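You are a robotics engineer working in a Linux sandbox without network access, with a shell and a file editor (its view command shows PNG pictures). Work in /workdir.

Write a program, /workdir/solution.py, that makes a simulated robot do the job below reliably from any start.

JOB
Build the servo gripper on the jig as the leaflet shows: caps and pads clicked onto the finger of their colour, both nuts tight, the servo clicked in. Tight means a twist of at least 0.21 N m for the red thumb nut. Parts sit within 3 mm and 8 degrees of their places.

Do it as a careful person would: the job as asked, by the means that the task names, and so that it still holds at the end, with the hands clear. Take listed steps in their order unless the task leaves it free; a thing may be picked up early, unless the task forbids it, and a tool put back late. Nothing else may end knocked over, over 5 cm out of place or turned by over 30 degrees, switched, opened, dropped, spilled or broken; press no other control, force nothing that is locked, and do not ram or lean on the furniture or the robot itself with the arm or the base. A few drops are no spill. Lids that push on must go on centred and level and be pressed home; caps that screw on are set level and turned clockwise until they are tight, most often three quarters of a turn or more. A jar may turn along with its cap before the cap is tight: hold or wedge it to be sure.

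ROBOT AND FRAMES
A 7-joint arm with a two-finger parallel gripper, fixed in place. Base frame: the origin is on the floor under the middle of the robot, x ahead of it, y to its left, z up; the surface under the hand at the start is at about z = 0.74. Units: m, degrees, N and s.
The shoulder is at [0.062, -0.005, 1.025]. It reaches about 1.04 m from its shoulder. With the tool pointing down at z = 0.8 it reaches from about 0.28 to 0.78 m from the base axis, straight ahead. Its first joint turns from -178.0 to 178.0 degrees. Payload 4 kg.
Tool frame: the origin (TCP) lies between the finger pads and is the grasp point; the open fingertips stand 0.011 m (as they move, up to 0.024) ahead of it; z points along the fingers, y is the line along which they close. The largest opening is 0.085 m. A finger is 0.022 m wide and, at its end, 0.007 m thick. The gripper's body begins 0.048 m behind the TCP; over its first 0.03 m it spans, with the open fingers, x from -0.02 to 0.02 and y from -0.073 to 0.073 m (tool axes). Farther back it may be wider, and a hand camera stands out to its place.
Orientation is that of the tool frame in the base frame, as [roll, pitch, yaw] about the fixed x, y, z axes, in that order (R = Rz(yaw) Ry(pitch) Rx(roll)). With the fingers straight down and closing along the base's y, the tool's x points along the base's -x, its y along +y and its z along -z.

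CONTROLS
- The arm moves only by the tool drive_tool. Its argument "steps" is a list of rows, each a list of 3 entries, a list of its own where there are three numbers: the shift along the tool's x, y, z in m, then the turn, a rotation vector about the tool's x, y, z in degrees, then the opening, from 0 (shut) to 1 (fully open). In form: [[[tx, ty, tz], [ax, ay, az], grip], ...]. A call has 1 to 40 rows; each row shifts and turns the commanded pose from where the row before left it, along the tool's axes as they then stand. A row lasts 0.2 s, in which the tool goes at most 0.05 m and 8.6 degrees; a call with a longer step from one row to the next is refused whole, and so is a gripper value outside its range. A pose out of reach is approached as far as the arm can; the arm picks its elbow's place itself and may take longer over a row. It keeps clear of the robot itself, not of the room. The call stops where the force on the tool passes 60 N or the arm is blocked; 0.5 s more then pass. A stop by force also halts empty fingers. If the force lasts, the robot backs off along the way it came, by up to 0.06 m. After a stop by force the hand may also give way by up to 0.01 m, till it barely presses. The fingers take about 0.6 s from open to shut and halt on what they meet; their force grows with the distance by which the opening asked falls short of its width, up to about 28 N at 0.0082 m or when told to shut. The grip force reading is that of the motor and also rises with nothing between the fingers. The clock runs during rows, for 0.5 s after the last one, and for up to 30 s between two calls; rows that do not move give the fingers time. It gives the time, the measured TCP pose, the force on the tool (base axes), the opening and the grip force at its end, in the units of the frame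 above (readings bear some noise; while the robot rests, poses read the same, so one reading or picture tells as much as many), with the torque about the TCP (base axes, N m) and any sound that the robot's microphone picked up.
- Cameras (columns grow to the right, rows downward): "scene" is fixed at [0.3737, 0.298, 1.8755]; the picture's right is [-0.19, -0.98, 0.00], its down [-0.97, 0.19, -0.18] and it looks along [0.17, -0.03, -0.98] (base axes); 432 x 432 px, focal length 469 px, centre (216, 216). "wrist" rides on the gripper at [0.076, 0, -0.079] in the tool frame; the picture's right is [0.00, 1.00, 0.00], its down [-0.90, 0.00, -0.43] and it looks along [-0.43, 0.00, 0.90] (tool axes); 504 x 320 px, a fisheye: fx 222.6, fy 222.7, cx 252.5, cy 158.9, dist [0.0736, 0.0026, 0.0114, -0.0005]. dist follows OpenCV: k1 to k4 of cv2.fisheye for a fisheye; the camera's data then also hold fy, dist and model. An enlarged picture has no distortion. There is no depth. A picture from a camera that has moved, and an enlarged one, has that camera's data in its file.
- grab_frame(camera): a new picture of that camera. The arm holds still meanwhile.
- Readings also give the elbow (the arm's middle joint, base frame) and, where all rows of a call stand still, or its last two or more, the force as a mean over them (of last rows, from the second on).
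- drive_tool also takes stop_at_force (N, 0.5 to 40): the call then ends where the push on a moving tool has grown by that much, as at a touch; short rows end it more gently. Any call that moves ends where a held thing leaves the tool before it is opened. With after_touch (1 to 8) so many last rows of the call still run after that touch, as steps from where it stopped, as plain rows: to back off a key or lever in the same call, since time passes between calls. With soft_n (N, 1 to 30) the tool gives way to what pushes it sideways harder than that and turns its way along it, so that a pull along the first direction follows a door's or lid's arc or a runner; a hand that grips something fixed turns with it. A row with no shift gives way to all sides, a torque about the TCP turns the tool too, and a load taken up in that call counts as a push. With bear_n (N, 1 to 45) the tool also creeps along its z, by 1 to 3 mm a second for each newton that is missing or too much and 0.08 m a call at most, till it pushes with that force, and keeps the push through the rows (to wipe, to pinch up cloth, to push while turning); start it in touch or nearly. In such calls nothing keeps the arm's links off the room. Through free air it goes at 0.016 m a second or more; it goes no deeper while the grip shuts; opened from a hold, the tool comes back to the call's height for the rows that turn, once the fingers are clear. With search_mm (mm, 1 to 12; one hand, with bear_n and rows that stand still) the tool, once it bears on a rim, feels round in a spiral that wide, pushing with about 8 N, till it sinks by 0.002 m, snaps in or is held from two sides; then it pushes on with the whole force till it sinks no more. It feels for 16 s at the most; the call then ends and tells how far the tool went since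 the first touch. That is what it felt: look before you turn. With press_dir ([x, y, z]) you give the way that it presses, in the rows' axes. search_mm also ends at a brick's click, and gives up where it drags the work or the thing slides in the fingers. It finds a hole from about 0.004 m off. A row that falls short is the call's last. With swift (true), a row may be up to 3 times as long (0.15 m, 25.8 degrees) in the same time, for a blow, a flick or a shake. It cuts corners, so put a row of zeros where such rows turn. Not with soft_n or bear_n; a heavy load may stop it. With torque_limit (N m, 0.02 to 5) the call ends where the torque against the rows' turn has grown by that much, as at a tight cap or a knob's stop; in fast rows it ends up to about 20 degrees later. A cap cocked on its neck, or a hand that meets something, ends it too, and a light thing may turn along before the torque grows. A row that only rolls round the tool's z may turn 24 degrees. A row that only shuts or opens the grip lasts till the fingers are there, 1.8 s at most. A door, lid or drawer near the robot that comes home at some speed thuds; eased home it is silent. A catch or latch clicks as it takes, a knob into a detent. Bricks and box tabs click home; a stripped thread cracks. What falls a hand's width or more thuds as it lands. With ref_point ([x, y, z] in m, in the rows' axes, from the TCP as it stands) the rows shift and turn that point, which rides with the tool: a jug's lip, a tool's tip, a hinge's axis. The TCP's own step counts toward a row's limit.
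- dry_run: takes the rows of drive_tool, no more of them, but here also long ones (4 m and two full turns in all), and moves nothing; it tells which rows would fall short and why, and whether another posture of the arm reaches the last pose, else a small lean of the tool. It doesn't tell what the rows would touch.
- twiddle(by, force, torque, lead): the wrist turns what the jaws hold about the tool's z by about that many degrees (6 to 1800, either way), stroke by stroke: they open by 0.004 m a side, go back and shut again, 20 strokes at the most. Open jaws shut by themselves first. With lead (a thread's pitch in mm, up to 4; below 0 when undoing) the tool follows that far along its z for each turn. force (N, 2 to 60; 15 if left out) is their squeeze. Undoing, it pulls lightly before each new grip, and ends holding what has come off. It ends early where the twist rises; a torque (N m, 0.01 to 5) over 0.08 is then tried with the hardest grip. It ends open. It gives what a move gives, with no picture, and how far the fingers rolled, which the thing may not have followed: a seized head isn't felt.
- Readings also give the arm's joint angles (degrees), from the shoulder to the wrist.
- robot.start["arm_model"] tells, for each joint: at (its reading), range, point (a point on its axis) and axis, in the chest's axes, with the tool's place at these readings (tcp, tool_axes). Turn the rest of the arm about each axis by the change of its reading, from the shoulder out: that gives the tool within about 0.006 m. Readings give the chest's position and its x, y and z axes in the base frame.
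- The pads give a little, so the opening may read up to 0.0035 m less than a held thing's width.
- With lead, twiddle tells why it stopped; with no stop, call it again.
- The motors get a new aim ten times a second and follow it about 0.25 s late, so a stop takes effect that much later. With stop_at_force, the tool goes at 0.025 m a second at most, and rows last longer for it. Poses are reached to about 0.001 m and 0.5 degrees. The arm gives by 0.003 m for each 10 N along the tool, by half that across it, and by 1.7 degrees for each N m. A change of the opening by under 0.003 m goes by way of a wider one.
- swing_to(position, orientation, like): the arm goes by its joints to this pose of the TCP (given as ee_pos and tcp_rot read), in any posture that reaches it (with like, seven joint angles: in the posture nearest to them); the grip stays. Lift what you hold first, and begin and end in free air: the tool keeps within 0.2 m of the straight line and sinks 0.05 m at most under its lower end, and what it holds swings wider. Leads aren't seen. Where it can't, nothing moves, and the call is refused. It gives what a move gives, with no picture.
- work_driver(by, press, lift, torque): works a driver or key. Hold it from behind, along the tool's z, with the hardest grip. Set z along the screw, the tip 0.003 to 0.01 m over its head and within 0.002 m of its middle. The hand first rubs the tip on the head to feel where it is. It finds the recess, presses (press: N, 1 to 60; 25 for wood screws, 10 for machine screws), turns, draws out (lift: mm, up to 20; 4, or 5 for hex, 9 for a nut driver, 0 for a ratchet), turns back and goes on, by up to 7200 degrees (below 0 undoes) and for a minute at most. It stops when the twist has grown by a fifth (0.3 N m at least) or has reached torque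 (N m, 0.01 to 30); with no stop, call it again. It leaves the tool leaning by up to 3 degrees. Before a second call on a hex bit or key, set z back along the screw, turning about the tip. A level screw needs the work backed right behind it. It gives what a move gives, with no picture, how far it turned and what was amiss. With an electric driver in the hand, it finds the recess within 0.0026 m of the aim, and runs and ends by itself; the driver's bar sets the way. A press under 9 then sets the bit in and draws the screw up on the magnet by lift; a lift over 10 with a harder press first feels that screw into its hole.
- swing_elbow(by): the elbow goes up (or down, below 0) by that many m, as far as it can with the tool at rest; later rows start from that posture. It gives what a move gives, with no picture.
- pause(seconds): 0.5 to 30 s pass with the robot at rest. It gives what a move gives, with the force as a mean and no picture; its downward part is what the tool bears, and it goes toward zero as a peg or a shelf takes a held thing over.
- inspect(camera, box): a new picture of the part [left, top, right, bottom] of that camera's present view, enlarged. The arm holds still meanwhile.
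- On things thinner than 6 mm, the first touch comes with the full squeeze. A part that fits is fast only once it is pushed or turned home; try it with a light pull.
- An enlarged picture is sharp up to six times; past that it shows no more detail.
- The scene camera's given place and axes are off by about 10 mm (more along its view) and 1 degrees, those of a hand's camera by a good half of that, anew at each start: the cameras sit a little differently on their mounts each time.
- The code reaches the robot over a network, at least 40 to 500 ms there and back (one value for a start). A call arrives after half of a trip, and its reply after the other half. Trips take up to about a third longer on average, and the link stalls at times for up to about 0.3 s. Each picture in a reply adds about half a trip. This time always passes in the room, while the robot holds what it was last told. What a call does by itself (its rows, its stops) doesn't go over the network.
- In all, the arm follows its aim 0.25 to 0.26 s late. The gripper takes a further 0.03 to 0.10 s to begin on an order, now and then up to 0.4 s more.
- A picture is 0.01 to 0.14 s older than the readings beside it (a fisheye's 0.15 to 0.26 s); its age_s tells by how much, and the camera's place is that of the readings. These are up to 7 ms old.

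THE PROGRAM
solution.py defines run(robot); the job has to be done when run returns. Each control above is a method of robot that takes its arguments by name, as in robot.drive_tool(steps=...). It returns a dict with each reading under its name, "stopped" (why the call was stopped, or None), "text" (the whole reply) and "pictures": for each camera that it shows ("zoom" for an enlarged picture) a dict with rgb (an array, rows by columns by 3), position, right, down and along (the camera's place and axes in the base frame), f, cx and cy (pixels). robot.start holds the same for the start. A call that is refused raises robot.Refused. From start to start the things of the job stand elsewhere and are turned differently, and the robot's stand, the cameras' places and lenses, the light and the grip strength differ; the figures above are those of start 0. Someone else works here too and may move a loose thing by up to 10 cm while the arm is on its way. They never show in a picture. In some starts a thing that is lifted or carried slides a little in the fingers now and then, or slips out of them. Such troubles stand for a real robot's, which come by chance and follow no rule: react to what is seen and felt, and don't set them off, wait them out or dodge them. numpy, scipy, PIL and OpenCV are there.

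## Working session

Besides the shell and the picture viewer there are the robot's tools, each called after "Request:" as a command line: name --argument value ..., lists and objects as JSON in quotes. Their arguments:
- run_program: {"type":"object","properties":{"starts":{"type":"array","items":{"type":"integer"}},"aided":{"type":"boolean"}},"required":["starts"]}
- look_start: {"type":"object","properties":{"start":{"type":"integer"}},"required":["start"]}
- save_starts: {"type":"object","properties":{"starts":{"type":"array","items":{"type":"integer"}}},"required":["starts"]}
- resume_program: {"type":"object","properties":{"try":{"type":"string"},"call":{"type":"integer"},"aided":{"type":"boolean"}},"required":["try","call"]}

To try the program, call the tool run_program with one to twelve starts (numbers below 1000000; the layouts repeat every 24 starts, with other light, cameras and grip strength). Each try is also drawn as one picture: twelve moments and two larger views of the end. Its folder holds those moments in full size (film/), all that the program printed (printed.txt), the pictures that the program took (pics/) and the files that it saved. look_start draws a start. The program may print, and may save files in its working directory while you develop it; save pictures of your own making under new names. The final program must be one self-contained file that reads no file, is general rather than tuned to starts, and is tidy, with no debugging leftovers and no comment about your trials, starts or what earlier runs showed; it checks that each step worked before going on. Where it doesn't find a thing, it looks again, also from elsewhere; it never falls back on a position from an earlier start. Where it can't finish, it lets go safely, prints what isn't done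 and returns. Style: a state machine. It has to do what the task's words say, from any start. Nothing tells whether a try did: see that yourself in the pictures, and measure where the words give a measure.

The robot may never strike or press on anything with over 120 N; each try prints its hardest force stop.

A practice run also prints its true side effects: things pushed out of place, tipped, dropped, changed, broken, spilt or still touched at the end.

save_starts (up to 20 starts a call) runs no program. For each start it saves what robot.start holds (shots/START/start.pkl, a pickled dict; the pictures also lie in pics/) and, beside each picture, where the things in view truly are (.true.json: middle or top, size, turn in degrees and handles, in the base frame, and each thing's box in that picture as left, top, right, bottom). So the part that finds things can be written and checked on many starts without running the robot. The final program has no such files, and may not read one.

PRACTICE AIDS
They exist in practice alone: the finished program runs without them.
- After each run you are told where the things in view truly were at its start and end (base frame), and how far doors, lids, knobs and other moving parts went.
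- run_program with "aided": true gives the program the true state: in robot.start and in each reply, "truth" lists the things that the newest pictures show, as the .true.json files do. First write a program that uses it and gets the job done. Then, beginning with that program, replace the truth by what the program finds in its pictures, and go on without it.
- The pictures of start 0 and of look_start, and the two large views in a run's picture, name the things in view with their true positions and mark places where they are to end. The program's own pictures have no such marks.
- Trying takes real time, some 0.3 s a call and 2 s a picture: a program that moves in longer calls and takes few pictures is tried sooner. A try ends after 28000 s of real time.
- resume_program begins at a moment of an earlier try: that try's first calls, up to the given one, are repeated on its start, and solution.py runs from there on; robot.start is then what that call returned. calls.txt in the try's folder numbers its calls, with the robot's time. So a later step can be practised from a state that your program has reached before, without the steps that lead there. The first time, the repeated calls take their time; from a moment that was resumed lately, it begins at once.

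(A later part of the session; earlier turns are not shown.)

```bash
cd /workdir && cat src/a_base.py src/b_parts.py
```

```text
"""Builds the servo gripper on its jig.

The hand camera finds the jig and is calibrated on the jig's printed outlines. Each part is then
found by its colour and shape, gripped, measured in the fingers, lowered onto its pins under force
control and checked in place. A state machine (class Builder) leads through these steps.

Lengths are in mm and angles in degrees; poses are 4 x 4 matrices. The jig's frame lies on the jig's
top, under the middle of the palm, with x toward the orange finger and y toward the fingertips.
"""
from dataclasses import dataclass, field
from functools import cached_property

import cv2
import numpy as np
from scipy import ndimage
from scipy.optimize import least_squares
from scipy.spatial import cKDTree
from scipy.spatial.transform import Rotation

TABLE_Z = 740.0


# ---------------------------------------------------------------- geometry

def frame(position=(0, 0, 0), rotation=np.eye(3)):
    pose = np.eye(4)
    pose[:3, :3], pose[:3, 3] = rotation, position
    return pose


def turn(*vector):
    return Rotation.from_rotvec(np.array(vector, float), degrees=True).as_matrix()


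def turn_of(rotation):
    return Rotation.from_matrix(rotation[:3, :3]).as_rotvec(degrees=True)


def flat(x, y, z, yaw=0.0):
    return frame((x, y, z), turn(0, 0, yaw))


def nudge(step):
    """The pose of a shift and a rotation vector, given as six numbers."""
    return frame(step[:3], turn(*step[3:6]))


def nudges(steps):
    poses = np.tile(np.eye(4), (len(steps), 1, 1))
    poses[:, :3, 3], poses[:, :3, :3] = steps[:, :3], Rotation.from_rotvec(steps[:, 3:], degrees=True).as_matrix()
    return poses


def raised(pose, height):
    return flat(0, 0, height) @ pose


def inverse(pose):
    return frame(-pose[:3, :3].T @ pose[:3, 3], pose[:3, :3].T)


def carry(pose, points):
    return np.asarray(points, float) @ pose[:3, :3].T + pose[:3, 3]


def wrap(angle, period=360.0):
    return (angle + period / 2) % period - period / 2


def heading(vector):
    return np.degrees(np.arctan2(vector[1], vector[0]))


def direction(angle):
    return np.stack([np.cos(np.radians(angle)), np.sin(np.radians(angle))], -1)


def yaw_of(pose):
    return heading(pose[:2, 0])


def angle_between(a, b):
    return np.degrees(np.arccos(np.clip(a @ b, -1, 1)))


def tilt_of(pose):
    return np.degrees(np.arccos(np.clip(abs(pose[2, 2]), 0, 1)))


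def apart(a, b):
    """The distance between two poses, seen from above."""
    return np.linalg.norm(a[:2, 3] - b[:2, 3])


def at_height(points, z):
    return np.c_[points, np.full(len(points), float(z))]


def pointing_down(yaw, lean=0.0, bank=0.0):
    """Tool axes with the camera toward yaw; a lean tips the fingers that way too, a bank raises the tool's y."""
    return turn(0, 0, yaw) @ np.diag([1.0, -1.0, -1.0]) @ turn(-bank, 0, 0) @ turn(0, lean, 0)


def tool_yaw(pose):
    return heading(pose[:2, 1]) + 90


def arc(centre, radius, start, end, step=10):
    count = int(np.ceil(abs(end - start) / step)) + 1
    return np.asarray(centre, float) + radius * direction(np.linspace(start, end, count))


def circle(centre, radius):
    return arc(centre, radius, 0, 360)[:-1]


def box(centre, half_x, half_y, radius=0.0):
    corners = [(1, 1), (-1, 1), (-1, -1), (1, -1)]
    if radius == 0:
        return np.array(corners) * (half_x, half_y) + np.asarray(centre, float)
    inner = np.array(corners) * (half_x - radius, half_y - radius) + centre
    return np.vstack([arc(c, radius, 90 * i, 90 * i + 90) for i, c in enumerate(inner)])


def band(spine, radius):
    """The outline, counter-clockwise, of all that lies within radius of a polyline."""
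    outline = []
    for line in (np.array(spine, float), np.array(spine, float)[::-1]):
        sides = [heading(b - a) - 90 for a, b in zip(line, line[1:])]
        for joint, before, after in zip(line[1:], sides, sides[1:]):
            bend = wrap(after - before)
            if bend > 0:
                outline.append(arc(joint, radius, before, before + bend))
            else:
                outline.append([joint + radius / np.cos(np.radians(bend / 2)) * direction(before + bend / 2)])
        outline.append(arc(line[-1], radius, sides[-1], sides[-1] + 180))
    return np.vstack(outline)


def mirrored(outline):
    return (np.asarray(outline, float) * (-1, 1))[::-1]


def lattice(*ranges):
    return np.stack(np.meshgrid(*ranges, indexing="ij"), -1).reshape(-1, len(ranges)).astype(float)


def rim(outline, spacing, shift=0.0):
    """Evenly spaced points round an outline."""
    loop = np.vstack([outline, outline[:1]])
    length = np.r_[0, np.cumsum(np.linalg.norm(np.diff(loop, axis=0), axis=1))]
    places = np.linspace(0, length[-1], max(8, int(length[-1] / spacing)), endpoint=False) + spacing / 2 + shift
    return np.stack([np.interp(places % length[-1], length, loop[:, k]) for k in (0, 1)], 1)


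def along(outline, z, spacing, corners=False):
    """Points round a counter-clockwise outline and their outward normals, with or without those at corners."""
    chord = rim(outline, spacing, 0.5) - rim(outline, spacing, -0.5)
    span = np.linalg.norm(chord, axis=1)
    normals = np.c_[chord[:, 1], -chord[:, 0]] / span[:, None]
    kept = corners | (span > 0.985)
    return at_height(rim(outline, spacing), z)[kept], at_height(normals, 0)[kept]


# ---------------------------------------------------------------- the parts and their places

UP = np.array([0, 0, 1.0])
PAINTS = [None, "white", ""]


@dataclass
class Solid:
    """An upright prism. colour: None where it is that of the part, "" for bare metal."""
    outline: np.ndarray
    low: float
    high: float
    colour: str = None


@dataclass
class Hold:
    """A way to grip a part: where, across which direction (None: any), how wide, and the fingertips' height.

    builds: the part can be fitted so. middle: the height of the middle of the gripped faces.
    """
    point: tuple
    across: float
    width: float
    height: float
    cost: float = 0.0
    builds: bool = True
    middle: float = 5.0


@dataclass(eq=False)
class Kind:
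    """A sort of part, standing on z = 0. rims: outline and height of further edges. period: its symmetry in degrees."""
    name: str
    colour: str
    solids: list
    holds: list
    rims: list = field(default_factory=list)
    period: float = 360.0

    def __post_init__(self):
        self.height = max(solid.high for solid in self.solids)
        self.outline = self.solids[0].outline
        self.middle = np.r_[(self.outline.min(0) + self.outline.max(0)) / 2, 0]
        self.radius = np.linalg.norm(self.outline - self.middle[:2], axis=1).max()
        self.relief = np.zeros((2 * int(4 * self.radius + 8),) * 2, np.float32)
        self.underside = np.full_like(self.relief, np.inf)
        for solid in self.solids:
            if solid.low > 0 or solid is self.solids[0]:
                cv2.fillPoly(self.relief, [self.cells(solid.outline)], solid.high)
        for solid in sorted(self.solids, key=lambda solid: -solid.low):
            cv2.fillPoly(self.underside, [self.cells(solid.outline)], solid.low)
        inner = lattice(*[np.arange(-self.radius, self.radius, 5)] * 2) + self.middle[:2]
        tops = np.vstack([np.c_[inner, self.top(inner)]]
                         + [at_height(rim(s.outline, 2), z) for s in self.solids for z in np.arange(s.high, s.low, -7)])
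        self.cloud = tops[tops[:, 2] > 0]

    def cells(self, points):
        cells = np.rint(4 * (points[..., :2] - self.middle[:2]) + len(self.relief) / 2)
        return np.clip(cells, 0, len(self.relief) - 1).astype(np.int32)

    def top(self, points):
        """The part's height at these points of its own frame; 0 beside it."""
        cells = self.cells(points)
        return self.relief[cells[..., 1], cells[..., 0]]

    def contains(self, points):
        cells = self.cells(points)
        return (points[:, 2] < self.top(points)) & (points[:, 2] > self.underside[cells[:, 1], cells[:, 0]])

    def bares(self, points, normals):
        return self.contains(points - 0.45 * normals) & ~self.contains(points + 0.45 * normals)

    @cached_property
    def skin(self):
        """One row for each square mm of the surface, shuffled: point, normal and index into PAINTS."""
        rows = []
        for solid in self.solids:
            inner = lattice(*map(np.arange, solid.outline.min(0) + 0.5, solid.outline.max(0)))
            sides, outward = along(solid.outline, 0, 1, True)
            faces = [(at_height(inner, solid.low), -UP), (at_height(inner, solid.high), UP)]
            faces += [(sides + z * UP, outward) for z in np.arange(solid.low + 0.5, solid.high)]
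            for points, normals in faces:
                face = np.c_[points, normals + 0 * points, np.full(len(points), PAINTS.index(solid.colour))]
                rows.append(face[self.bares(points, normals)])
        return np.random.default_rng(0).permutation(np.vstack(rows)).astype(np.float32)

    @cached_property
    def creases(self):
        """One row for each mm of the level edges, shuffled: point, direction and the normals of both faces."""
        rows = []
        for solid in self.solids:
            for z, face in ((solid.low, -UP), (solid.high, UP)):
                points, outward = along(solid.outline, z, 1, True)
                other = np.where(self.bares(points - 0.5 * outward, face)[:, None], face, outward)
                rows.append(np.c_[points, np.cross(UP, outward), outward, other][self.bares(points - face, outward)])
        for outline, z in self.rims:
            points, outward = along(outline, z, 1)
            face = (UP if z > 1 else -UP) + 0 * points
            rows.append(np.c_[points, np.cross(UP, outward), face, face])
        return np.random.default_rng(0).permutation(np.vstack(rows)).astype(np.float32)

    def corners(self, margin=0.0):
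        low, high = self.outline.min(0) - margin, self.outline.max(0) + margin
        return np.array([(x, y, z) for x in (low[0], high[0]) for y in (low[1], high[1]) for z in (0, self.height)])


@dataclass
class Step:
    """A part and its place in the frame of what it sits on. lead: how far it slides on. fit: how it is fixed."""
    kind: Kind
    place: np.ndarray
    lead: float
    on: str = "jig"
    fit: str = "loose"


JIG_HEIGHT = 8.0
JIG_PLATE = box((0, 30), 105, 135)
JIG_PINS = [(0, 25), (-15, -60), (79.3, 47.5), (-79.3, 47.5), (62.3, 96.5), (-62.3, 96.5)]
FINGER_ORIGIN = np.array([79.3, 22.5])
FINGER_SPINE = np.array([(0, 0), (0, 50), (-34, 98), (-34, 124)], float)
PINION_AXIS = (7.66, -35.7)
POCKET = (7.66, -24.7)
STUDS = [(0, 80), (0, -80)]


def teeth(angles, flank):
    """The outline of gear teeth; flank holds pairs of radius and half width, from the root out."""
    tooth = np.array([(r, -w) for r, w in flank] + [(r, w) for r, w in flank[::-1]])
    return np.vstack([tooth @ turn(0, 0, angle)[:2, :2].T for angle in angles])


def holes(centres, radius, z):
    return [(circle(centre, radius), z) for centre in centres]


def pin(centre, radius, top, collar=None):
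    """A steel pin that stands on a part 10 mm thick."""
    collars = [Solid(circle(centre, collar), 10, 10.5, "white")] if collar else []
    return collars + [Solid(circle(centre, radius), 10, top, "")]


def finger(colour, side):
    flip = np.array([side, 1])
    spine = FINGER_SPINE * flip
    slant = heading(spine[2] - spine[1])
    solids = [Solid(band(spine, 10), 0, 10), Solid(box(flip * (-34, 116), 3, 9), 10, 25)]
    solids += pin(spine[0], 4, 28, 7) + pin(spine[1], 4, 28, 7)
    holds = [Hold(spine[1] + way * direction(slant), slant + 90, 20, 1.5, cost)
             for way, cost in ((17, 0), (28, 2), (40, 5))]
    holds += [Hold((0, way), 0, 20, 1.5, cost) for way, cost in ((33, 1), (18, 5))]
    holds += [Hold(spine[1], None, 8, 12.5, 10, False, 19)]
    return Kind(colour + " finger", colour, solids, holds, holes([(0, 25), (-17 * side, 74)], 3.7, 10))


def gear_arm(colour, way, angles):
    end = 65 * direction(way)
    rim = teeth(angles, [(16.7, 1.85), (20, 1.45), (22, 0.55)])
    outline = np.vstack([arc(end, 9, way - 90, way + 90), arc((0, 0), 16.8, way + 32.4, angles[0] - 6.5), rim,
                         arc((0, 0), 16.8, angles[-1] + 6.5, way + 360 - 32.4)])
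    holds = [Hold(reach * direction(way), way + 90, 18, 1.5, cost) for reach, cost in ((32, 0), (42, 2), (52, 6))]
    holds += [Hold((0, 0), way + 90 + off, 43, 1.5, 10, False) for off in (-30, 0, 30)]
    return Kind(colour + " gear arm", colour, [Solid(outline, 0, 10)], holds, holes([(0, 0), end], 4.8, 10))


def cap(colour):
    return Kind(colour + " cap", colour, [Solid(circle((0, 0), 8), 0.8, 12.2)], [Hold((0, 0), None, 16, 2.5, middle=6)],
                holes([(0, 0)], 4.2, 0.8), 0)


def pad(colour):
    return Kind(colour + " pad", colour, [Solid(box((0, 0), 8, 14), 0, 17.4), Solid(box((0, 0), 7.4, 13.4), 17.4, 20.8)],
                [Hold((0, 0), *grip, middle=10) for grip in ((0, 16, 5), (0, 16, 11.5, 4), (90, 28, 5, 5))],
                [(box((0, 0), 3.3, 9.3), 0)], 180)


PLATE = box((0, 0), 28, 93, 8)
PALM = Kind("palm", "black",
            [Solid(PLATE, 0, 10)] + pin(PINION_AXIS, 3, 28, 6) + pin(STUDS[0], 3, 38) + pin(STUDS[1], 3, 38)
            + [solid for x in (-20.4, 20.4) for y in (-5, 45) for solid in pin((x, y), 4, 21.5, 7)],
            [Hold((0, y), 0, 56, 1.5, abs(y) / 6) for y in (0, -18, 18, -32, 32)]
            + [Hold((0, -5), 0, 48.8, 12, 10, False, 16)], holes(JIG_PINS[:2], 3.9, 10))
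LINK = Kind("link", "white", [Solid(band([(-32.5, 0), (32.5, 0)], 9), 0, 10)],
            [Hold((x, 0), 90, 18, 1.5, abs(x) / 5) for x in (0, -12, 12, -22, 22)],
            holes([(-32.5, 0), (32.5, 0)], 4.8, 10), 180)
PINION = Kind("pinion", "brass",
              [Solid(teeth(85.5 + 36 * np.arange(10), [(9.2, 1.8), (11.7, 1.6), (14.5, 0.6)]), 0, 10),
               Solid(circle((0, 0), 7), 10, 19)], 
              [Hold((0, 0), None, 14, 11.5, middle=15), Hold((0, 0), None, 28.5, 1.5, 3, False)],
              holes([(0, 0)], 4, 19) + holes([(0, 0)], 3.5, 0), 36)
SPACER = Kind("spacer", "white", [Solid(circle((0, 0), 7.9), 0.3, 12, "")], [Hold((0, 0), None, 16, 2.5, middle=6)],
              holes([(0, 0)], 4.2, 12), 0)
COVER = Kind("cover", "blue",
             [Solid(PLATE, 0, 8), Solid(box(POCKET, 17.5, 26.5), 8, 14), Solid(box(POCKET, 14.5, 23.5)[::-1], 8, 8)],
             [Hold((0, y), 0, 56, 1.2, abs(y + 3) / 6) for y in (-3, -20, 14, -35, 30)]
             + [Hold(POCKET, 90, 53, 9, 10, False, 11)], holes(STUDS, 3.9, 8) + holes([PINION_AXIS], 8.4, 8))
FLUTES = np.tile([14, 14, 12.75, 12.75], 12)[:, None] * direction(7.5 * np.arange(48) - 3.75)
NUT = Kind("thumb nut", "red", [Solid(FLUTES, 3.3, 16), Solid(circle((0, 0), 8), 0, 3.3)],
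           [Hold((0, 0), None, 27.5, 6.5, middle=10)], holes([(0, 0)], 4, 16) + holes([(0, 0)], 3.5, 0), 30)
CASE = box((0, 0), 14, 23, 2)
SERVO = Kind("servo", "black", [Solid(CASE, 1, 15.5), Solid(CASE, 15.5, 23.5, "white"), Solid(CASE, 23.5, 35),
                                Solid(circle((0, -11), 10.5), 35, 39, "white")],
             [Hold((0, 0), 0, 28, 15, middle=18), Hold((0, 0), 90, 46, 15, 4, middle=18)])
FINGERS = {"green": finger("green", -1), "orange": finger("orange", 1)}
GEAR_ARMS = {"green": gear_arm("green", 155, 236.25 + 22.5 * np.arange(9)),
             "orange": gear_arm("orange", 25, 112.5 + 22.5 * np.arange(10))}
CAPS = {colour: cap(colour) for colour in FINGERS}
PADS = {colour: pad(colour) for colour in FINGERS}
KINDS = [PALM, COVER, *FINGERS.values(), *GEAR_ARMS.values(), LINK, SERVO, NUT, PINION, *PADS.values(),
         *CAPS.values(), SPACER]
JIG = Kind("jig", "white", [Solid(JIG_PLATE, 0, JIG_HEIGHT)]
           + [Solid(circle(place, 3), JIG_HEIGHT, JIG_HEIGHT + 8, "") for place in JIG_PINS], [])

SIDES = {"green": -1, "orange": 1}
LEAFLET = [
    Step(PALM, flat(0, 0, 0), 8),
    *[Step(FINGERS[c], flat(79.3 * s, 22.5, 0), 8) for c, s in SIDES.items()],
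    *[Step(GEAR_ARMS[c], flat(20.4 * s, -5, 10.5), 17.5, "palm") for c, s in SIDES.items()],
    Step(PINION, flat(*PINION_AXIS, 10.5), 17.5, "palm"),
    *[Step(LINK, flat(49.85 * s, 58.75, 10.5, 25 * s), 17.5, "palm") for s in SIDES.values()],
    *[Step(PADS[c], flat(-34 * s, 116, 10), 15, c + " finger", "click") for c, s in SIDES.items()],
    *[Step(CAPS[c], flat(0, y, 20.5), 7.5, c + " finger", "click") for c in SIDES for y in (0, 50)],
    *[Step(SPACER, flat(*stud, 10), 28, "palm") for stud in STUDS],
    Step(COVER, flat(0, 0, 22), 16, "palm"),
    *[Step(NUT, flat(*stud, 30), 8, "palm", "screw") for stud in STUDS],
    Step(SERVO, flat(*POCKET, 8), 6, "cover", "click"),
]
```

```bash
cd /workdir && cat src/c_arm.py src/d_cam.py
```

```text
# ---------------------------------------------------------------- the arm

FULL_OPENING = 85.0


class Trouble(Exception):
    """A step can't go on as planned."""


class Dropped(Trouble):
    """The held part has left the fingers."""


def tip_depth(gap):
    """How far the fingertips stand ahead of the TCP at this opening."""
    return 24.3 - 57 * (1 - np.sqrt(1 - ((gap / 2 - 6) / 57) ** 2))


class Kinematics:
    """The arm's joints, to tell beforehand which poses are in easy reach."""

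    def __init__(self, start):
        model = start["arm_model"]
        chest = frame(1000 * np.array(start["chest position"]), np.array(start["chest axes"]).T)
        self.zero = np.array(model["at"])
        self.limits = np.array(model["range"])
        self.points = carry(chest, 1000 * np.array(model["point"]))
        self.axes = np.array(model["axis"]) @ chest[:3, :3].T
        self.axes /= np.linalg.norm(self.axes, axis=1)[:, None]
        self.tool = chest @ frame(1000 * np.array(model["tcp"]), np.array(model["tool_axes"]).T)
        self.shoulder = np.r_[self.points[0, :2], self.points[1, 2]]
        self.hand_length = np.linalg.norm(self.tool[:3, 3] - self.points[5])
        upper, fore = np.linalg.norm(np.diff(self.points[[1, 3, 5]], axis=0), axis=1)
        self.span = [np.sqrt(upper ** 2 + fore ** 2 + 2 * upper * fore * np.cos(np.radians(bend)))
                     for bend in (self.limits[3, 1] - 8, self.limits[3, 0] + 20)]

    def azimuth(self, position):
        return heading(position[:2] - self.shoulder[:2])

    def radius(self, position):
        return np.linalg.norm(position[:2] - self.shoulder[:2])

    def twist(self, pose):
        """How far the camera's side of the hand is turned from facing outward."""
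        return wrap(tool_yaw(pose) - self.azimuth(pose[:3, 3]))

    def in_span(self, pose):
        wrist = pose[:3, 3] - self.hand_length * pose[:3, 2]
        return self.span[0] < np.linalg.norm(wrist - self.shoulder) < self.span[1]

    def forward(self, angles):
        pose, points, axes = np.eye(4), [], []
        turns = Rotation.from_rotvec(self.axes * (angles - self.zero)[:, None], degrees=True).as_matrix()
        for point, axis, rotation in zip(self.points, self.axes, turns):
            points.append(carry(pose, point))
            axes.append(pose[:3, :3] @ axis)
            pose = pose @ frame(point - rotation @ point, rotation)
        return pose @ self.tool, np.array(points), np.array(axes)

    def posture(self, pose):
        """Joint angles with the elbow up that reach the pose, or None."""
        if not self.in_span(pose):
            return None
        low, high = self.limits[:, 0] + 5, self.limits[:, 1] - 5
        angles = np.clip([self.azimuth(pose[:3, 3]), 45, 0, 70, 0, 60, self.twist(pose)], low, high)
        for _ in range(40):
            reached, points, axes = self.forward(angles)
            error = np.r_[pose[:3, 3] - reached[:3, 3], 300 * np.radians(turn_of(pose @ inverse(reached)))]
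            if np.linalg.norm(error) < 1:
                return angles
            jacobian = np.r_[np.cross(axes, reached[:3, 3] - points).T, 300 * axes.T]
            step = np.degrees(jacobian.T @ np.linalg.solve(jacobian @ jacobian.T + 100 * np.eye(6), error))
            angles = np.clip(angles + step * min(1, 20 / np.abs(step).max()), low, high)
        return None


class Arm:
    """Moves the tool to poses of the base frame. aim is the pose last commanded, pose the measured one."""

    def __init__(self, robot):
        self.robot = robot
        self.model = Kinematics(robot.start)
        self.opening, self.loaded, self.heard = FULL_OPENING, False, ""
        self.note(robot.start)
        self.aim = self.pose

    def note(self, reply):
        rotation = Rotation.from_euler("xyz", reply["tcp_rot"], degrees=True).as_matrix()
        self.pose = frame(1000 * np.array(reply["ee_pos"]), rotation)
        self.force, self.torque = np.array(reply["ft_force"]), np.array(reply["torque"])
        self.gap = 1000 * reply["finger_gap"]
        self.joints = np.array(reply["joint angles"])
        self.heard += "".join(line for line in reply["text"].splitlines() if line.startswith("heard"))
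        if self.loaded and (self.gap < 3 or "left the tool" in reply["text"]):
            self.loaded, self.aim = False, self.pose
            raise Dropped("the part left the fingers")
        return reply

    @property
    def twist(self):
        return self.joints[6] + wrap(self.model.twist(self.aim) - self.joints[6])

    @property
    def wound_up(self):
        return abs(self.joints[2]) > 45 or abs(self.joints[4]) > 80 or self.joints[5] < 0

    def call(self, control, **arguments):
        """Runs a control that moves the tool by itself."""
        reply = self.note(getattr(self.robot, control)(**arguments))
        self.aim = self.pose
        return reply

    def rest(self, seconds=0.5):
        self.note(self.robot.pause(seconds=seconds))

    def swing(self, pose):
        """Goes through free air to the pose, in a posture with the elbow up."""
        posture = self.model.posture(pose)
        if posture is None:
            return False
        angles = Rotation.from_matrix(pose[:3, :3]).as_euler("xyz", degrees=True)
        try:
            reply = self.call("swing_to", position=(pose[:3, 3] / 1000).tolist(), orientation=angles.tolist(),
                              like=posture.tolist())
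        except self.robot.Refused:
            return False
        if reply["stopped"] or np.linalg.norm(self.pose[:3, 3] - pose[:3, 3]) > 3:
            return False
        self.aim = pose
        return True

    def line(self, start, goal, step=40.0, angle=8.0, ease=0):
        """Poses from start to goal; the hand turns the way that keeps its last joint in range."""
        twist = self.twist + wrap(self.model.twist(start) - self.twist)
        end = twist + wrap(self.model.twist(goal) - twist)
        if abs(end) > 195 and abs(end - twist) > 20:
            end = wrap(end)
        spin = end - twist + wrap(self.model.azimuth(goal[:3, 3]) - self.model.azimuth(start[:3, 3]))
        bend = turn_of(start[:3, :3].T @ turn(0, 0, -spin) @ goal[:3, :3])
        shift = goal[:3, 3] - start[:3, 3]
        rows = max(np.linalg.norm(shift) / step, np.hypot(spin, 1.2 * np.linalg.norm(bend)) / angle, 1e-3)
        slowing = 0.5 ** np.arange(1, ease + 1)
        speeds = np.r_[np.ones(int(np.ceil(max(0, rows - slowing.sum())))), slowing]
        return [frame(start[:3, 3] + s * shift, turn(0, 0, s * spin) @ start[:3, :3] @ turn(*s * bend))
                for s in np.cumsum(speeds) / speeds.sum()]

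    def follow(self, poses, **options):
        """Runs through the poses, one a row. Returns why the arm stopped, or None."""
        for first in range(0, len(poses), 40):
            part = [self.aim] + poses[first:first + 40]
            steps = [inverse(a) @ b for a, b in zip(part, part[1:])]
            rows = [[(s[:3, 3] / 1000).tolist(), turn_of(s).tolist(), self.opening / FULL_OPENING] for s in steps]
            reply = self.note(self.robot.drive_tool(steps=rows, **options))
            stopped = reply["stopped"] or ("out of reach" if "out of reach" in reply["text"] else None)
            self.aim = self.pose if stopped or "bear_n" in options else part[-1]
            if stopped:
                return stopped
        return None

    def move(self, goal, step=40.0, ease=2, **options):
        return self.follow(self.line(self.aim, goal, step, ease=ease), **options)

    def feel(self, goal, force, step=3.0):
        """Goes slowly toward the goal and stops at a touch."""
        return self.move(goal, step, 0, stop_at_force=force)

    def trim(self, goal, tolerance):
        """In free air near the goal: takes out what the measured pose still lacks."""
        for gain in (0.7, 0.5, 0.5, 0.4):
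            lack = inverse(self.pose) @ goal
            shift, angles = lack[:3, 3], turn_of(lack)
            if max(np.linalg.norm(shift * (1, 1, 0.5)), 1.5 * np.linalg.norm(angles)) < tolerance:
                return
            self.aim = goal @ inverse(nudge(gain * np.r_[shift, angles]))
            self.move(goal, 1.5, 0)

    def roll(self, angle, sink=0.0, rate=23.0, **options):
        """Turns the tool about its own axis, clockwise seen from behind, while it sinks along it."""
        shares = np.linspace(0, 1, 1 + int(np.ceil(abs(angle) / rate)))[1:]
        return self.follow([self.aim @ flat(0, 0, share * sink, share * angle) for share in shares], **options)

    def grip(self, opening):
        self.opening, self.loaded = float(np.clip(opening, 0, FULL_OPENING)), False
        return self.follow([self.aim])

# ---------------------------------------------------------------- the hand camera

def given_pose(picture):
    axes = np.array([picture["right"], picture["down"], picture["along"]]).T
    return frame(1000 * np.array(picture["position"]), Rotation.from_matrix(axes).as_matrix())


def hand_hulls(gap):
    """Convex point sets, in the tool's frame, that enclose the fingers and the hand's body."""
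    tip, half = tip_depth(gap), gap / 2
    pad = [(x, y, z) for x in (-11, 11) for y, z in ((half, tip), (half + 7, tip), (half + 8, tip - 16),
                                                     (half, tip - 38), (half + 20, tip - 38))]
    links = [(x, y, z) for x in (-20, 20) for y, z in ((half, tip - 40), (half + 32, tip - 40),
                                                       (5, -50), (74, -50), (5, -70), (74, -70))]
    body = [(x, y, z) for x in (-38, 38) for y in (-45, 45) for z in (-50, -70)]
    return [np.array(points, float) * (1, side, 1) for points in (pad, links) for side in (1, -1)] + [np.array(body)]


class View:
    """An enlarged picture, with the camera's corrected pose and that of the tool."""

    def __init__(self, picture, camera):
        self.rgb = np.asarray(picture["rgb"], np.float32)
        self.level = np.log(self.rgb + 20)
        self.shape = self.rgb.shape[:2]
        self.hands = {}
        self.given = given_pose(picture)
        self.given_focal = picture["f"]
        self.centre = np.array([picture["cx"], picture["cy"]]) - 0.5
        self.tool = self.given @ inverse(camera.mount)
        self.gap = camera.arm.gap
        self.correct(camera.error)

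    def correct(self, error):
        self.pose = self.given @ nudge(error)
        self.eye = self.pose[:3, 3]
        self.focal = self.given_focal * (1 + error[6] / 100)

    def project(self, points):
        local = (np.asarray(points, float) - self.eye) @ self.pose[:3, :3]
        return local[..., :2] / np.maximum(local[..., 2:], 1) * self.focal + self.centre

    def ground(self, pixels, z):
        """Where the rays of these pixels meet the height z."""
        pixels = np.atleast_2d(pixels)
        rays = at_height((pixels - self.centre) / self.focal, 1) @ self.pose[:3, :3].T
        return self.eye + rays * ((z - self.eye[2]) / np.minimum(rays[:, 2], -0.05))[:, None]

    def scale(self, point):
        """Pixels per mm at a point."""
        return self.focal / max(1, (point - self.eye) @ self.pose[:3, 2])

    def holds(self, pixels, margin=0):
        return ((pixels >= margin) & (pixels <= np.array(self.shape[::-1]) - 1 - margin)).all(-1)

    def sample(self, image, pixels, outside=0):
        pixels = np.asarray(pixels, np.float32)
        return cv2.remap(image, pixels[..., 0], pixels[..., 1], cv2.INTER_LINEAR, borderValue=[outside] * 3)

    def pick(self, mask, pixels):
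        """The mask at these pixels; False outside the picture."""
        column, row = np.clip(np.rint(pixels), 0, np.array(self.shape[::-1]) - 1).astype(int).T
        return mask[row, column] & self.holds(pixels)

    def paint(self, hulls, grow=0):
        """The mask of some convex point sets."""
        mask = np.zeros(self.shape, np.uint8)
        for points in hulls:
            pixels = np.clip(np.rint(self.project(points)), -20000, 20000).astype(np.int32)
            cv2.fillConvexPoly(mask, cv2.convexHull(pixels), 1)
        return grown(mask, grow)

    def hand(self, grow=0):
        if grow not in self.hands:
            self.hands[grow] = self.paint([carry(self.tool, hull) for hull in hand_hulls(self.gap)], grow)
        return self.hands[grow]

    def profiles(self, image, points, normals, reach):
        """Image values across the edges through the points, every half pixel up to reach on either side."""
        pixels = self.project(points)
        ways = self.project(points + 0.1 * normals[:, 1]) - pixels
        ways /= np.linalg.norm(ways, axis=1)[:, None] + 1e-9
        across = np.c_[ways[:, 1], -ways[:, 0]]
        across *= np.where(((self.project(points + 0.1 * normals[:, 0]) - pixels) * across).sum(1) < 0, -1, 1)[:, None]
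        offsets = np.arange(-round(2 * reach), round(2 * reach) + 1) / 2
        grid = pixels[:, None] + offsets[:, None] * across[:, None]
        values = sum(self.sample(image, grid + side * ways[:, None]) for side in (-1, 0, 1)) / 3
        return pixels, across, offsets, values, self.holds(grid, 1).all(1)


def grown(mask, pixels):
    size = 2 * int(round(abs(pixels))) + 1
    kernel = cv2.getStructuringElement(cv2.MORPH_ELLIPSE, (size, size))
    return (cv2.dilate if pixels > 0 else cv2.erode)(mask.astype(np.uint8), kernel) > 0


def peaks(strength, offsets, weights=1.0):
    """For each profile: the offset of its best peak, and that peak's strength (0 if there is none)."""
    middle = strength[:, 1:-1]
    tops = np.where((middle >= strength[:, :-2]) & (middle > strength[:, 2:]), middle, 0)
    best = np.argmax(tops * (weights * np.ones_like(strength))[:, 1:-1], 1)
    rows = np.arange(len(best))
    a, b, c = (strength[rows, best + k] for k in range(3))
    return offsets[best + 1] + np.clip(0.25 * (a - c) / (a - 2 * b + c - 1e-9), -0.5, 0.5), tops[rows, best]


class Camera:
    """The hand camera. error: its true pose against the given one, and its focal error in per cent."""

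    def __init__(self, robot, arm):
        self.robot, self.arm = robot, arm
        self.lens = robot.start["pictures"]["wrist"]
        self.mounts = [inverse(arm.pose) @ given_pose(self.lens)]
        self.mount = self.mounts[0]
        self.error = np.zeros(7)

    def average_mount(self, view):
        self.mounts.append(inverse(self.arm.pose) @ view.given)
        rotation = Rotation.from_matrix([m[:3, :3] for m in self.mounts[1:]]).mean().as_matrix()
        self.mount = frame(np.mean([m[:3, 3] for m in self.mounts[1:]], 0), rotation)

    def enlarge(self, corners):
        reply = self.robot.inspect(camera="wrist", box=[int(c) for c in corners])
        return View(reply["pictures"]["zoom"], self)

    def wide(self, half_width):
        """A picture of what lies clear of the fingers."""
        middle = self.lens["cx"]
        return self.enlarge([middle - half_width, 0, middle + half_width, self.lens["cy"] + 45])

    def look(self, points):
        """A picture that takes in the points."""
        local = carry(inverse(self.arm.pose @ self.mount @ nudge(self.error)), points)
        radius = np.linalg.norm(local[:, :2], axis=1) + 1e-9
        angle = np.arctan2(radius, local[:, 2])
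        bent = angle * (1 + sum(k * angle ** (2 * i + 2) for i, k in enumerate(self.lens["dist"])))
        pixels = local[:, :2] * (self.lens["f"] * bent / radius)[:, None] + (self.lens["cx"], self.lens["cy"])
        size = np.array(self.lens["rgb"].shape[1::-1])
        middle = np.clip((pixels.min(0) + pixels.max(0)) / 2, 40, size - 40)
        half = np.clip(np.abs(pixels - middle).max(0), 40, 190)
        return self.enlarge(np.r_[np.maximum(middle - half, 0), np.minimum(middle + half, size)])

    def pose_to_see(self, point, distance, yaw, lean=0.0, slant=20.0, side=0.0):
        """The tool pose that has the point at a distance from the camera, so many degrees off the tool's axis."""
        rotation = pointing_down(yaw, lean)
        return frame(point - rotation @ (distance * turn(side, -slant, 0)[:, 2] + self.mount[:3, 3]), rotation)
```

```bash
cd /workdir && cat src/e_jig.py src/f_see.py
```

```text
# ---------------------------------------------------------------- the jig and the camera's calibration

def greenness(rgb):
    level = np.log(rgb + 6)
    return level[..., 1] - (level[..., 0] + level[..., 2]) / 2


def jig_lines(spacing=5.0):
    finger = band(FINGER_SPINE + FINGER_ORIGIN, 12)
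    lines = [along(outline, 0, spacing) for outline in (box((0, 0), 30, 95, 10), finger, mirrored(finger))]
    points, normals = (np.vstack(part) for part in zip(*lines))
    return points, np.stack([normals, np.cross((0, 0, 1), normals)], 1)


def jig_guesses(view):
    """Poses of pale patches that have the jig's size and the green table around them, the best first."""
    cell, size = 5.0, 240
    middle = view.ground(np.array(view.shape) / 2, TABLE_Z)[0, :2]
    places = (np.stack(np.meshgrid(np.arange(size), np.arange(size)), -1) - size / 2) * cell + middle
    pixels = view.project(np.dstack([places, np.full((size, size), TABLE_Z + JIG_HEIGHT)]))
    colours = view.sample(cv2.GaussianBlur(view.rgb, (0, 0), 1), pixels)
    seen = (view.holds(pixels) & (view.sample(view.hand(12).astype(np.float32), pixels) < 0.5)).astype(np.float32)
    green = np.clip(greenness(colours), -0.1, 0.2) * seen
    outline = JIG_PLATE - JIG_PLATE.mean(0)
    scores, yaws = [], np.arange(0, 180, 4)
    for yaw in yaws:
        plate = np.zeros((85, 85), np.uint8)
        cv2.fillConvexPoly(plate, np.rint(outline @ turn(0, 0, yaw)[:2, :2].T / cell + 42).astype(np.int32), 1)
        means = []
        for zone in (grown(plate, -1) & ~grown(plate, -6), grown(plate, 6) & ~grown(plate, 1), grown(plate, -6)):
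            kernel = zone.astype(np.float32) / zone.sum()
            share = cv2.filter2D(seen, -1, kernel, borderType=cv2.BORDER_CONSTANT)
            mean = cv2.filter2D(green, -1, kernel, borderType=cv2.BORDER_CONSTANT) / np.maximum(share, 0.5)
            means.append(np.where(share > 0.5, mean, np.nan))
        scores.append(np.nan_to_num(means[1] - np.maximum(means[0], means[2]), nan=-1))
    best, turned = np.max(scores, 0), yaws[np.argmax(scores, 0)]
    guesses = []
    while best.max() > 0.03 and len(guesses) < 4:
        spot = np.unravel_index(best.argmax(), best.shape)
        guesses.append(flat(*places[spot], TABLE_Z + JIG_HEIGHT, turned[spot]))
        best[np.linalg.norm(places - places[spot], axis=2) < 120] = -1
    return guesses


def line_strength(view):
    level = np.log(view.rgb.min(2) + 10)
    ridge = cv2.morphologyEx(cv2.GaussianBlur(level, (0, 0), 0.7), cv2.MORPH_BLACKHAT, np.ones((7, 7), np.uint8))
    return np.clip(ridge, 0, 0.12) * ~view.hand(8)


def match_jig(view, guess, reach=24, angle=8):
    """The pose near the guess at which the printed outlines match the picture best."""
    points, _ = jig_lines(8.0)
    strength = cv2.GaussianBlur(line_strength(view).astype(np.float32), (0, 0), 1.2 * view.scale(guess[:3, 3]))
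    shifts = np.array([(x, y, 0) for x in range(-reach, reach + 1, 2) for y in range(-reach, reach + 1, 2)])
    best = (-1, guess)
    for yaw in range(-angle, angle + 1):
        pose = guess @ flat(0, 0, 0, yaw)
        scores = np.sqrt(view.sample(strength, view.project(carry(pose, points) + shifts[:, None])) + 1e-4).mean(1)
        if scores.max() > best[0]:
            best = (scores.max(), flat(*shifts[scores.argmax()]) @ pose)
    return best


def find_lines(view, pose, reach):
    """The printed lines near where the pose has them: model points, their pixels and the pixels' normals."""
    points, normals = jig_lines()
    scale = view.scale(pose[:3, 3])
    pixels, across, offsets, values, inside = view.profiles(
        np.log(view.rgb.sum(2) + 30), carry(pose, points), normals @ pose[:3, :3].T, reach * scale + 5)
    width = 2 * max(1.2, 0.6 * scale)
    ridge = ndimage.gaussian_filter1d(values, width, axis=1, order=2, mode="nearest", truncate=6) * width ** 2
    offset, strength = peaks(ridge[:, 8:-8], offsets[8:-8])
    inside &= ~view.pick(view.hand(10), pixels)
    good = inside & (strength > max(0.004, 0.25 * np.median(strength[inside]) if inside.any() else 0))
    return points[good], (pixels + offset[:, None] * across)[good], across[good], inside.sum()


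def line_misses(view, pose, lines):
    points, pixels, across, _ = lines
    return ((view.project(carry(pose, points)) - pixels) * across).sum(1) / view.scale(pose[:3, 3])


def trace_jig(view, guess):
    """Follows the printed lines in one picture, whatever the camera's error. None if they aren't there."""
    pose = match_jig(view, guess)[1]
    for reach in (5, 3, 1.5, 1.5):
        lines = find_lines(view, pose, reach)
        if len(lines[0]) < 60:
            return None
        fit = least_squares(lambda x: np.r_[line_misses(view, pose @ nudge(x), lines), 0.02 * x], np.zeros(6),
                            loss="cauchy", f_scale=reach / 4)
        pose = pose @ nudge(fit.x)
    close = np.abs(line_misses(view, pose, lines)) < 0.5
    return (pose, lines) if close.sum() > 0.7 * lines[3] else None


def calibrate(views, traces, jig):
    """The camera's error and the jig's pose that fit the lines of all views, and the median miss."""
    def misses(x):
        pose = jig @ flat(*x[7:])
        for view in views:
            view.correct(x[:7])
        lines = [line_misses(view, pose, trace) for view, trace in zip(views, traces)]
        return np.concatenate(lines + [0.03 * x[:3], 0.3 * x[3:6], 1.0 * x[6:7], [0.3 * (pose[2, 3] - jig[2, 3])]])

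    fit = least_squares(misses, np.zeros(11), loss="soft_l1", f_scale=0.5)
    fit = least_squares(misses, fit.x, loss="cauchy", f_scale=0.25)
    return fit.x[:7], jig @ flat(*fit.x[7:]), np.median(np.abs(misses(fit.x)))



# ---------------------------------------------------------------- finding parts by colour and shape

HUES = {"red": (-22, 25), "orange": (-62, -22), "brass": (-100, -62), "green": (-170, -115), "blue": (95, 150)}


@dataclass(eq=False)
class Thing:
    """A part and where it was last seen."""
    kind: Kind
    pose: np.ndarray
    score: float = 1.0

    @property
    def centre(self):
        return carry(self.pose, self.kind.middle)

    @property
    def rank(self):
        """Of two parts seen in one place, the larger is the likelier: the other may be a piece of it."""
        return self.score + 0.004 * min(self.kind.radius, 75)

    def overlaps(self, other):
        small, large = sorted((self, other), key=lambda thing: thing.kind.radius)
        points = carry(inverse(large.pose) @ small.pose, small.kind.cloud)
        return (large.kind.top(points) > 0).mean() > 0.15

    def mask(self, view):
        image = np.zeros(view.shape, np.uint8)
        for solid in self.kind.solids:
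            for z in np.linspace(solid.low, solid.high, 2 + int((solid.high - solid.low) / 3)):
                pixels = view.project(carry(self.pose, at_height(solid.outline, z)))
                cv2.fillPoly(image, [np.clip(np.rint(pixels), -20000, 20000).astype(np.int32)], 1)
        return image > 0


def tints(view, blur):
    """Red and blue against green, and the brightness, all as logarithms."""
    level = np.log(cv2.GaussianBlur(view.rgb, (0, 0), blur) + 6)
    return level[..., ::2] - level[..., 1:2], level.mean(2)


class Palette:
    """Sorts pixels by colour, with the jig as the standard of white."""

    def __init__(self, view, jig):
        tint, level = tints(view, 1.5)
        hand = view.hand(10)
        zones = [view.paint([carry(jig, at_height(box((0, 30), 105 + d, 135 + d), 0))]) & ~hand for d in (-6, 15, 50)]
        self.white = np.median(tint[zones[0]], 0)
        around = zones[2] & ~zones[1] & (np.abs((tint - self.white).mean(2) + 0.1) < 0.06)
        self.table = np.median(tint[around], 0) - self.white
        self.level = np.median(level[around])

    def sort(self, view):
        tint, level = tints(view, 0.8)
        tint -= self.white
        hue = np.degrees(np.arctan2(tint[..., 1], tint[..., 0]))
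        strength = np.linalg.norm(tint, axis=2)
        masks = {name: (hue > low) & (hue <= high) & (strength > (0.42 if name == "green" else 0.33))
                 for name, (low, high) in HUES.items()}
        share = tint @ self.table / (self.table @ self.table)
        aside = np.linalg.norm(tint - share[..., None] * self.table, axis=2)
        table = (share > 0.55) & (aside < 0.09) & ~masks["green"]
        if table.mean() > 0.05:
            self.level = np.median(level[table])
        grey = (strength < 0.3) & ~(table & (level > self.level - 0.9))
        masks["black"] = grey & (level < self.level - 0.45)
        masks["white"] = grey & ~masks["black"] & (share < 0.55) & (aside < 0.09)
        masks["table"] = table & ~masks["black"]
        return masks


def silhouette(kind, pose, eye, cell, size):
    """The outline that a part hides of the table, seen from the eye, on a grid round its middle."""
    image = np.zeros((size, size), np.uint8)
    centre = carry(pose, kind.middle)[:2]
    for solid in kind.solids if kind is not SPACER else [Solid(SPACER.outline, 12, 12)]:
        if solid.colour != "":
            for z in np.linspace(solid.low, solid.high, 2 + int((solid.high - solid.low) / 4)):
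                points = carry(pose, at_height(solid.outline, z))
                ground = eye[:2] + (points[:, :2] - eye[:2]) * ((eye[2] - pose[2, 3]) / (eye[2] - points[:, 2:]))
                cv2.fillPoly(image, [np.rint(16 * ((ground - centre) / cell + size // 2)).astype(np.int32)], 1, shift=4)
    return image


def match_shape(view, kind, mask, seen, spot, reach):
    """The pose within reach of a spot on the table at which the part best fills the mask, and how well."""
    cell = float(np.clip(kind.radius / 20, 0.7, 2.0))
    slope = np.linalg.norm(spot[:2] - view.eye[:2]) / (view.eye[2] - spot[2] - kind.height)
    half, span = int((1.1 * kind.radius + slope * kind.height + 5) / cell), int(reach / cell) + 1
    steps = cell * np.arange(-half - span, half + span + 1)
    pixels = view.project(np.dstack([*np.meshgrid(steps, steps), np.zeros((len(steps),) * 2)]) + spot)
    known = view.sample(seen.astype(np.float32), pixels)
    filled = view.sample((mask & seen).astype(np.float32), pixels)

    def at(yaw):
        pose = flat(*spot, yaw) @ flat(*-kind.middle)
        shape = silhouette(kind, pose, view.eye, cell, 2 * half + 1)
        ring = grown(shape, 4 / cell) & ~grown(shape, 1)
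        inside, shown, outside = (cv2.matchTemplate(image, zone.astype(np.float32), cv2.TM_CCORR) / zone.sum()
                                  for image, zone in ((filled, shape), (known, shape), (filled, ring)))
        score = inside + 0.3 * (1 - shown) - outside
        row, column = np.unravel_index(score.argmax(), score.shape)
        return score.max(), yaw, flat(cell * (column - span), cell * (row - span), 0) @ pose

    if kind.period < 90:
        return at(0)[::2]
    stride = 8 if kind.radius > 30 else 15
    best = max(map(at, np.arange(0, kind.period, stride)), key=lambda found: found[0])
    return max(map(at, best[1] + stride * np.linspace(-0.5, 0.5, 5)), key=lambda found: found[0])[::2]


def blobs_like(view, masks, seen, kind):
    """Patches of the part's colour and roughly its size that the table surrounds: mask, patch and its spot."""
    mask = masks[kind.colour] & seen
    if kind.colour == "black":
        mask |= masks["white"] & seen
    elif kind in FINGERS.values():
        gap = min(15, 9 * view.focal / (view.eye[2] - TABLE_Z))
        mask |= grown(grown(mask, gap), -gap) & ~masks["table"] & seen
    count, labels, stats, middles = cv2.connectedComponentsWithStats(mask.astype(np.uint8))
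    area = cv2.contourArea(kind.outline.astype(np.float32))
    for label in np.flatnonzero(stats[1:, cv2.CC_STAT_AREA] > 25) + 1:
        spot = np.r_[view.ground(middles[label], TABLE_Z + kind.height / 2)[0, :2], TABLE_Z]
        scale, blob = view.scale(spot), labels == label
        if scale < 0.35 or not 0.35 < (blob & masks[kind.colour]).sum() / scale ** 2 / area < 5:
            continue
        near = grown(blob, min(2 * scale, 4))
        border = grown(near, min(4 * scale, 10)) & ~near & seen
        cut = near[[0, -1]].any() or near[:, [0, -1]].any() or (near & view.hand(6)).any()
        if (border & masks["table"]).sum() > 0.3 * border.sum() and not (cut and kind.radius < 40):
            yield mask, blob, spot


def with_horn(view, masks, thing):
    """The servo, turned so that its white horn is where the picture has it; None if it has none."""
    horn = SERVO.solids[-1]
    poses = [thing.pose, thing.pose @ flat(0, 0, 0, 180)]
    shares = [view.pick(masks["white"], view.project(carry(pose, along(horn.outline, horn.high, 2)[0] * (0.6, 1, 1)))).mean()
              for pose in poses]
    return Thing(SERVO, poses[np.argmax(shares)], thing.score + 0.1) if max(shares) > 0.5 else None


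def find_things(view, masks, seen):
    """The parts that stand on the table, as far as the picture shows them."""
    found = []
    for kind in KINDS:
        for mask, blob, spot in blobs_like(view, masks, seen, kind):
            score, pose = match_shape(view, kind, mask, seen, spot, 6 + 0.4 * kind.radius)
            thing = Thing(kind, pose, score)
            thing = with_horn(view, masks, thing) if kind is SERVO else thing
            if thing and thing.score > 0.68:
                found.append((thing, blob))
    things, taken = [], np.zeros(view.shape, bool)
    for thing, blob in sorted(found, key=lambda pair: -pair[0].rank):
        shape = thing.mask(view)
        if (shape & taken).sum() < 0.4 * shape.sum():
            things.append(thing)
            taken |= grown(shape, 2)
    return things


# ---------------------------------------------------------------- measuring a part by its edges

ON_TABLE = (5, 5, 0.01, 0.01, 0.01, 5)


def model_edges(view, kind, pose, metal=False):
    """Points of the part's edges that the camera can see, with their normals and directions, in its frame."""
    eye = carry(inverse(pose), view.eye)
    spacing = float(np.clip(kind.radius / 20, 0.8, 3))
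    edges = [along(outline, z, min(spacing, 1.2)) for outline, z in kind.rims]
    for solid in kind.solids:
        if solid.colour != "" or metal or solid is kind.solids[0]:
            top, normals = along(solid.outline, solid.high, spacing)
            side = (solid.high - solid.low) * ((eye - top) * normals).sum(1) / (eye[2] - solid.high)
            plain = (side < 0) | (side > 1.5)
            edges.append((top[plain], normals[plain]))
            if solid.colour != "" or solid is kind.solids[0]:
                edges.append((at_height(top[side > 0, :2], solid.low), normals[side > 0]))
    points, normals = (np.vstack(part) for part in zip(*edges))
    rays = (eye - points) / (eye - points)[:, 2:]
    way = (points + 0.4 * normals)[:, None] + np.arange(1, kind.height + 1)[:, None] * rays[:, None]
    free = (kind.top(way) < way[..., 2] + 0.01).all(1)
    world = carry(pose, points)
    between = np.abs(carry(inverse(view.tool), world)[:, 1]) < view.gap / 2 - 1
    in_hand = between & (carry(inverse(view.tool), world)[:, 2] < tip_depth(view.gap) + 15)
    pixels = view.project(world)
    free &= view.holds(pixels, 3) & (in_hand | ~view.pick(view.hand(4), pixels))
    return points[free], np.stack([normals, np.cross((0, 0, 1), normals)], 1)[free]


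def edge_scores(view, kind, poses, blur, metal=False):
    """For each pose: how strongly the picture has edges where the part would have them."""
    points, normals = model_edges(view, kind, poses[len(poses) // 2], metal)
    if len(points) < 10:
        return np.zeros(len(poses))
    sigma = max(0.8, blur * view.scale(poses[0][:3, 3]))
    image = cv2.GaussianBlur(view.level, (0, 0), sigma) * sigma
    first = poses[len(poses) // 2]
    ways = view.project(carry(first, points + 0.1 * normals[:, 1])) - view.project(carry(first, points))
    ways /= np.linalg.norm(ways, axis=1)[:, None] + 1e-9
    pixels = view.project(points @ poses[:, :3, :3].transpose(0, 2, 1) + poses[:, None, :3, 3])
    across, down = (view.sample(np.gradient(image, axis=axis), pixels) for axis in (1, 0))
    strength = np.linalg.norm(across * ways[:, 1:] - down * ways[:, :1], axis=2)
    return (strength / (strength + 0.06)).mean(1)


def fit_edges(view, kind, pose, spread, pivot=None, reaches=(1.0, 0.6)):
    """Fits a part's pose to the picture's edges. spread: how far it may shift and turn about the pivot's axes.

    Returns the pose and the share of the edges that were found.
    """
    pivot = pose @ flat(*kind.middle) if pivot is None else pivot
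    local, spread, x, share = inverse(pivot) @ pose, np.array(spread, float), np.zeros(6), 0.0
    for reach in reaches:
        points, normals = model_edges(view, kind, pose)
        if len(points) < 12:
            return pose, 0.0
        scale = view.scale(carry(pose, kind.middle))
        pixels, across, offsets, values, inside = view.profiles(
            view.level, carry(pose, points), normals @ pose[:3, :3].T, reach * scale + 3)
        slope = np.linalg.norm(ndimage.gaussian_filter1d(values, 2, axis=1, order=1, mode="nearest"), axis=2)
        offset, strength = peaks(slope[:, 3:-3], offsets[3:-3], 1 / (1 + (offsets[3:-3] / (reach * scale + 1)) ** 2))
        good = inside & (strength > 0.008)
        found, weight = pixels + offset[:, None] * across, np.minimum(strength / 0.03, 1) * good

        def misses(x):
            return ((view.project(carry(pivot @ nudge(x * spread) @ local, points)) - found) * across).sum(1) / scale

        for _ in range(4):
            robust = np.sqrt(weight / (1 + (misses(x) / (reach / 4)) ** 2) * 30 / len(points)) / 0.12
            x = least_squares(lambda x: np.r_[robust * misses(x), x], x, max_nfev=3).x
        pose = pivot @ nudge(x * spread) @ local
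        share = (good & (np.abs(misses(x)) < 0.25 + 0.5 / scale)).sum() / max(inside.sum(), 1)
    return pose, share


def best_of(view, kind, pivot, pose, steps, blur):
    """The pose, among those that the steps about the pivot lead to, that the picture's edges favour."""
    poses = pivot @ nudges(steps) @ (inverse(pivot) @ pose)
    return poses[np.argmax(edge_scores(view, kind, poses, blur))]


def locate(view, kind, pose, reach=3.0):
    """The exact pose of a level part that is near the given one, and the share of its edges found."""
    shifts = np.linspace(-reach, reach, 2 * int(reach / 0.6) + 1)
    swing = kind.period / 2 if kind.period < 90 else min(12, 50 * reach / kind.radius)
    yaws = np.linspace(-swing, swing, 2 * int(swing * kind.radius / 40) + 1)
    pose = best_of(view, kind, pose @ flat(*kind.middle), pose, lattice(shifts, shifts, 0, 0, 0, yaws), 0.4)
    return fit_edges(view, kind, pose, ON_TABLE)


def settle(view, thing):
    """Measures a part on the table; a plate may lie either way round."""
    fits = [locate(view, thing.kind, thing.pose @ flat(0, 0, 0, yaw))
            for yaw in ((0, 180) if thing.kind in (PALM, COVER) else (0,))]
    return max(fits, key=lambda fit: edge_scores(view, thing.kind, fit[0][None], 0.3, metal=True)[0])


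def held_pose(view, kind, grip):
    """Where a part sits in the fingers, against the tool, and the share of its edges found."""
    pivot = view.tool @ flat(0, 0, tip_depth(view.gap) - 5)
    spin = 8 if 0 < kind.period < 90 else 1
    tip = 1.0 if kind.radius > 30 else 0.3
    pose = view.tool @ grip
    steps = lattice(np.arange(-1.5, 1.6, 0.5), (-0.5, 0, 0.5), 0, 0, (-tip, 0, tip), np.linspace(-spin, spin, 9))
    firm = fit_edges(view, kind, best_of(view, kind, pivot, pose, steps, 0.35), (2, 0.5, 0.2, 0.3, tip, spin), pivot)
    slid = firm[0]
    for size, blur in ((1, 0.8), (0.3, 0.35)):
        tips = np.linspace(-20, 20, 27 if kind.radius > 30 else 11)
        steps = size * lattice(np.arange(-12, 12.1, 1), 0, np.arange(-8, 8.1, 2), 0, tips, 0)
        slid = best_of(view, kind, pivot, slid, steps, blur)
    slid = fit_edges(view, kind, slid, (3, 0.5, 3, 0.5, 4, spin), pivot)
    change = inverse(pivot) @ slid[0] @ inverse(firm[0]) @ pivot
    moved = np.linalg.norm(change[:3, 3]) > 2 or np.linalg.norm(turn_of(change)) > 2.5 or slid[1] > firm[1] + 0.2
    pose, share = slid if moved and slid[1] > firm[1] + 0.12 else firm
    return inverse(view.tool) @ pose, share
```

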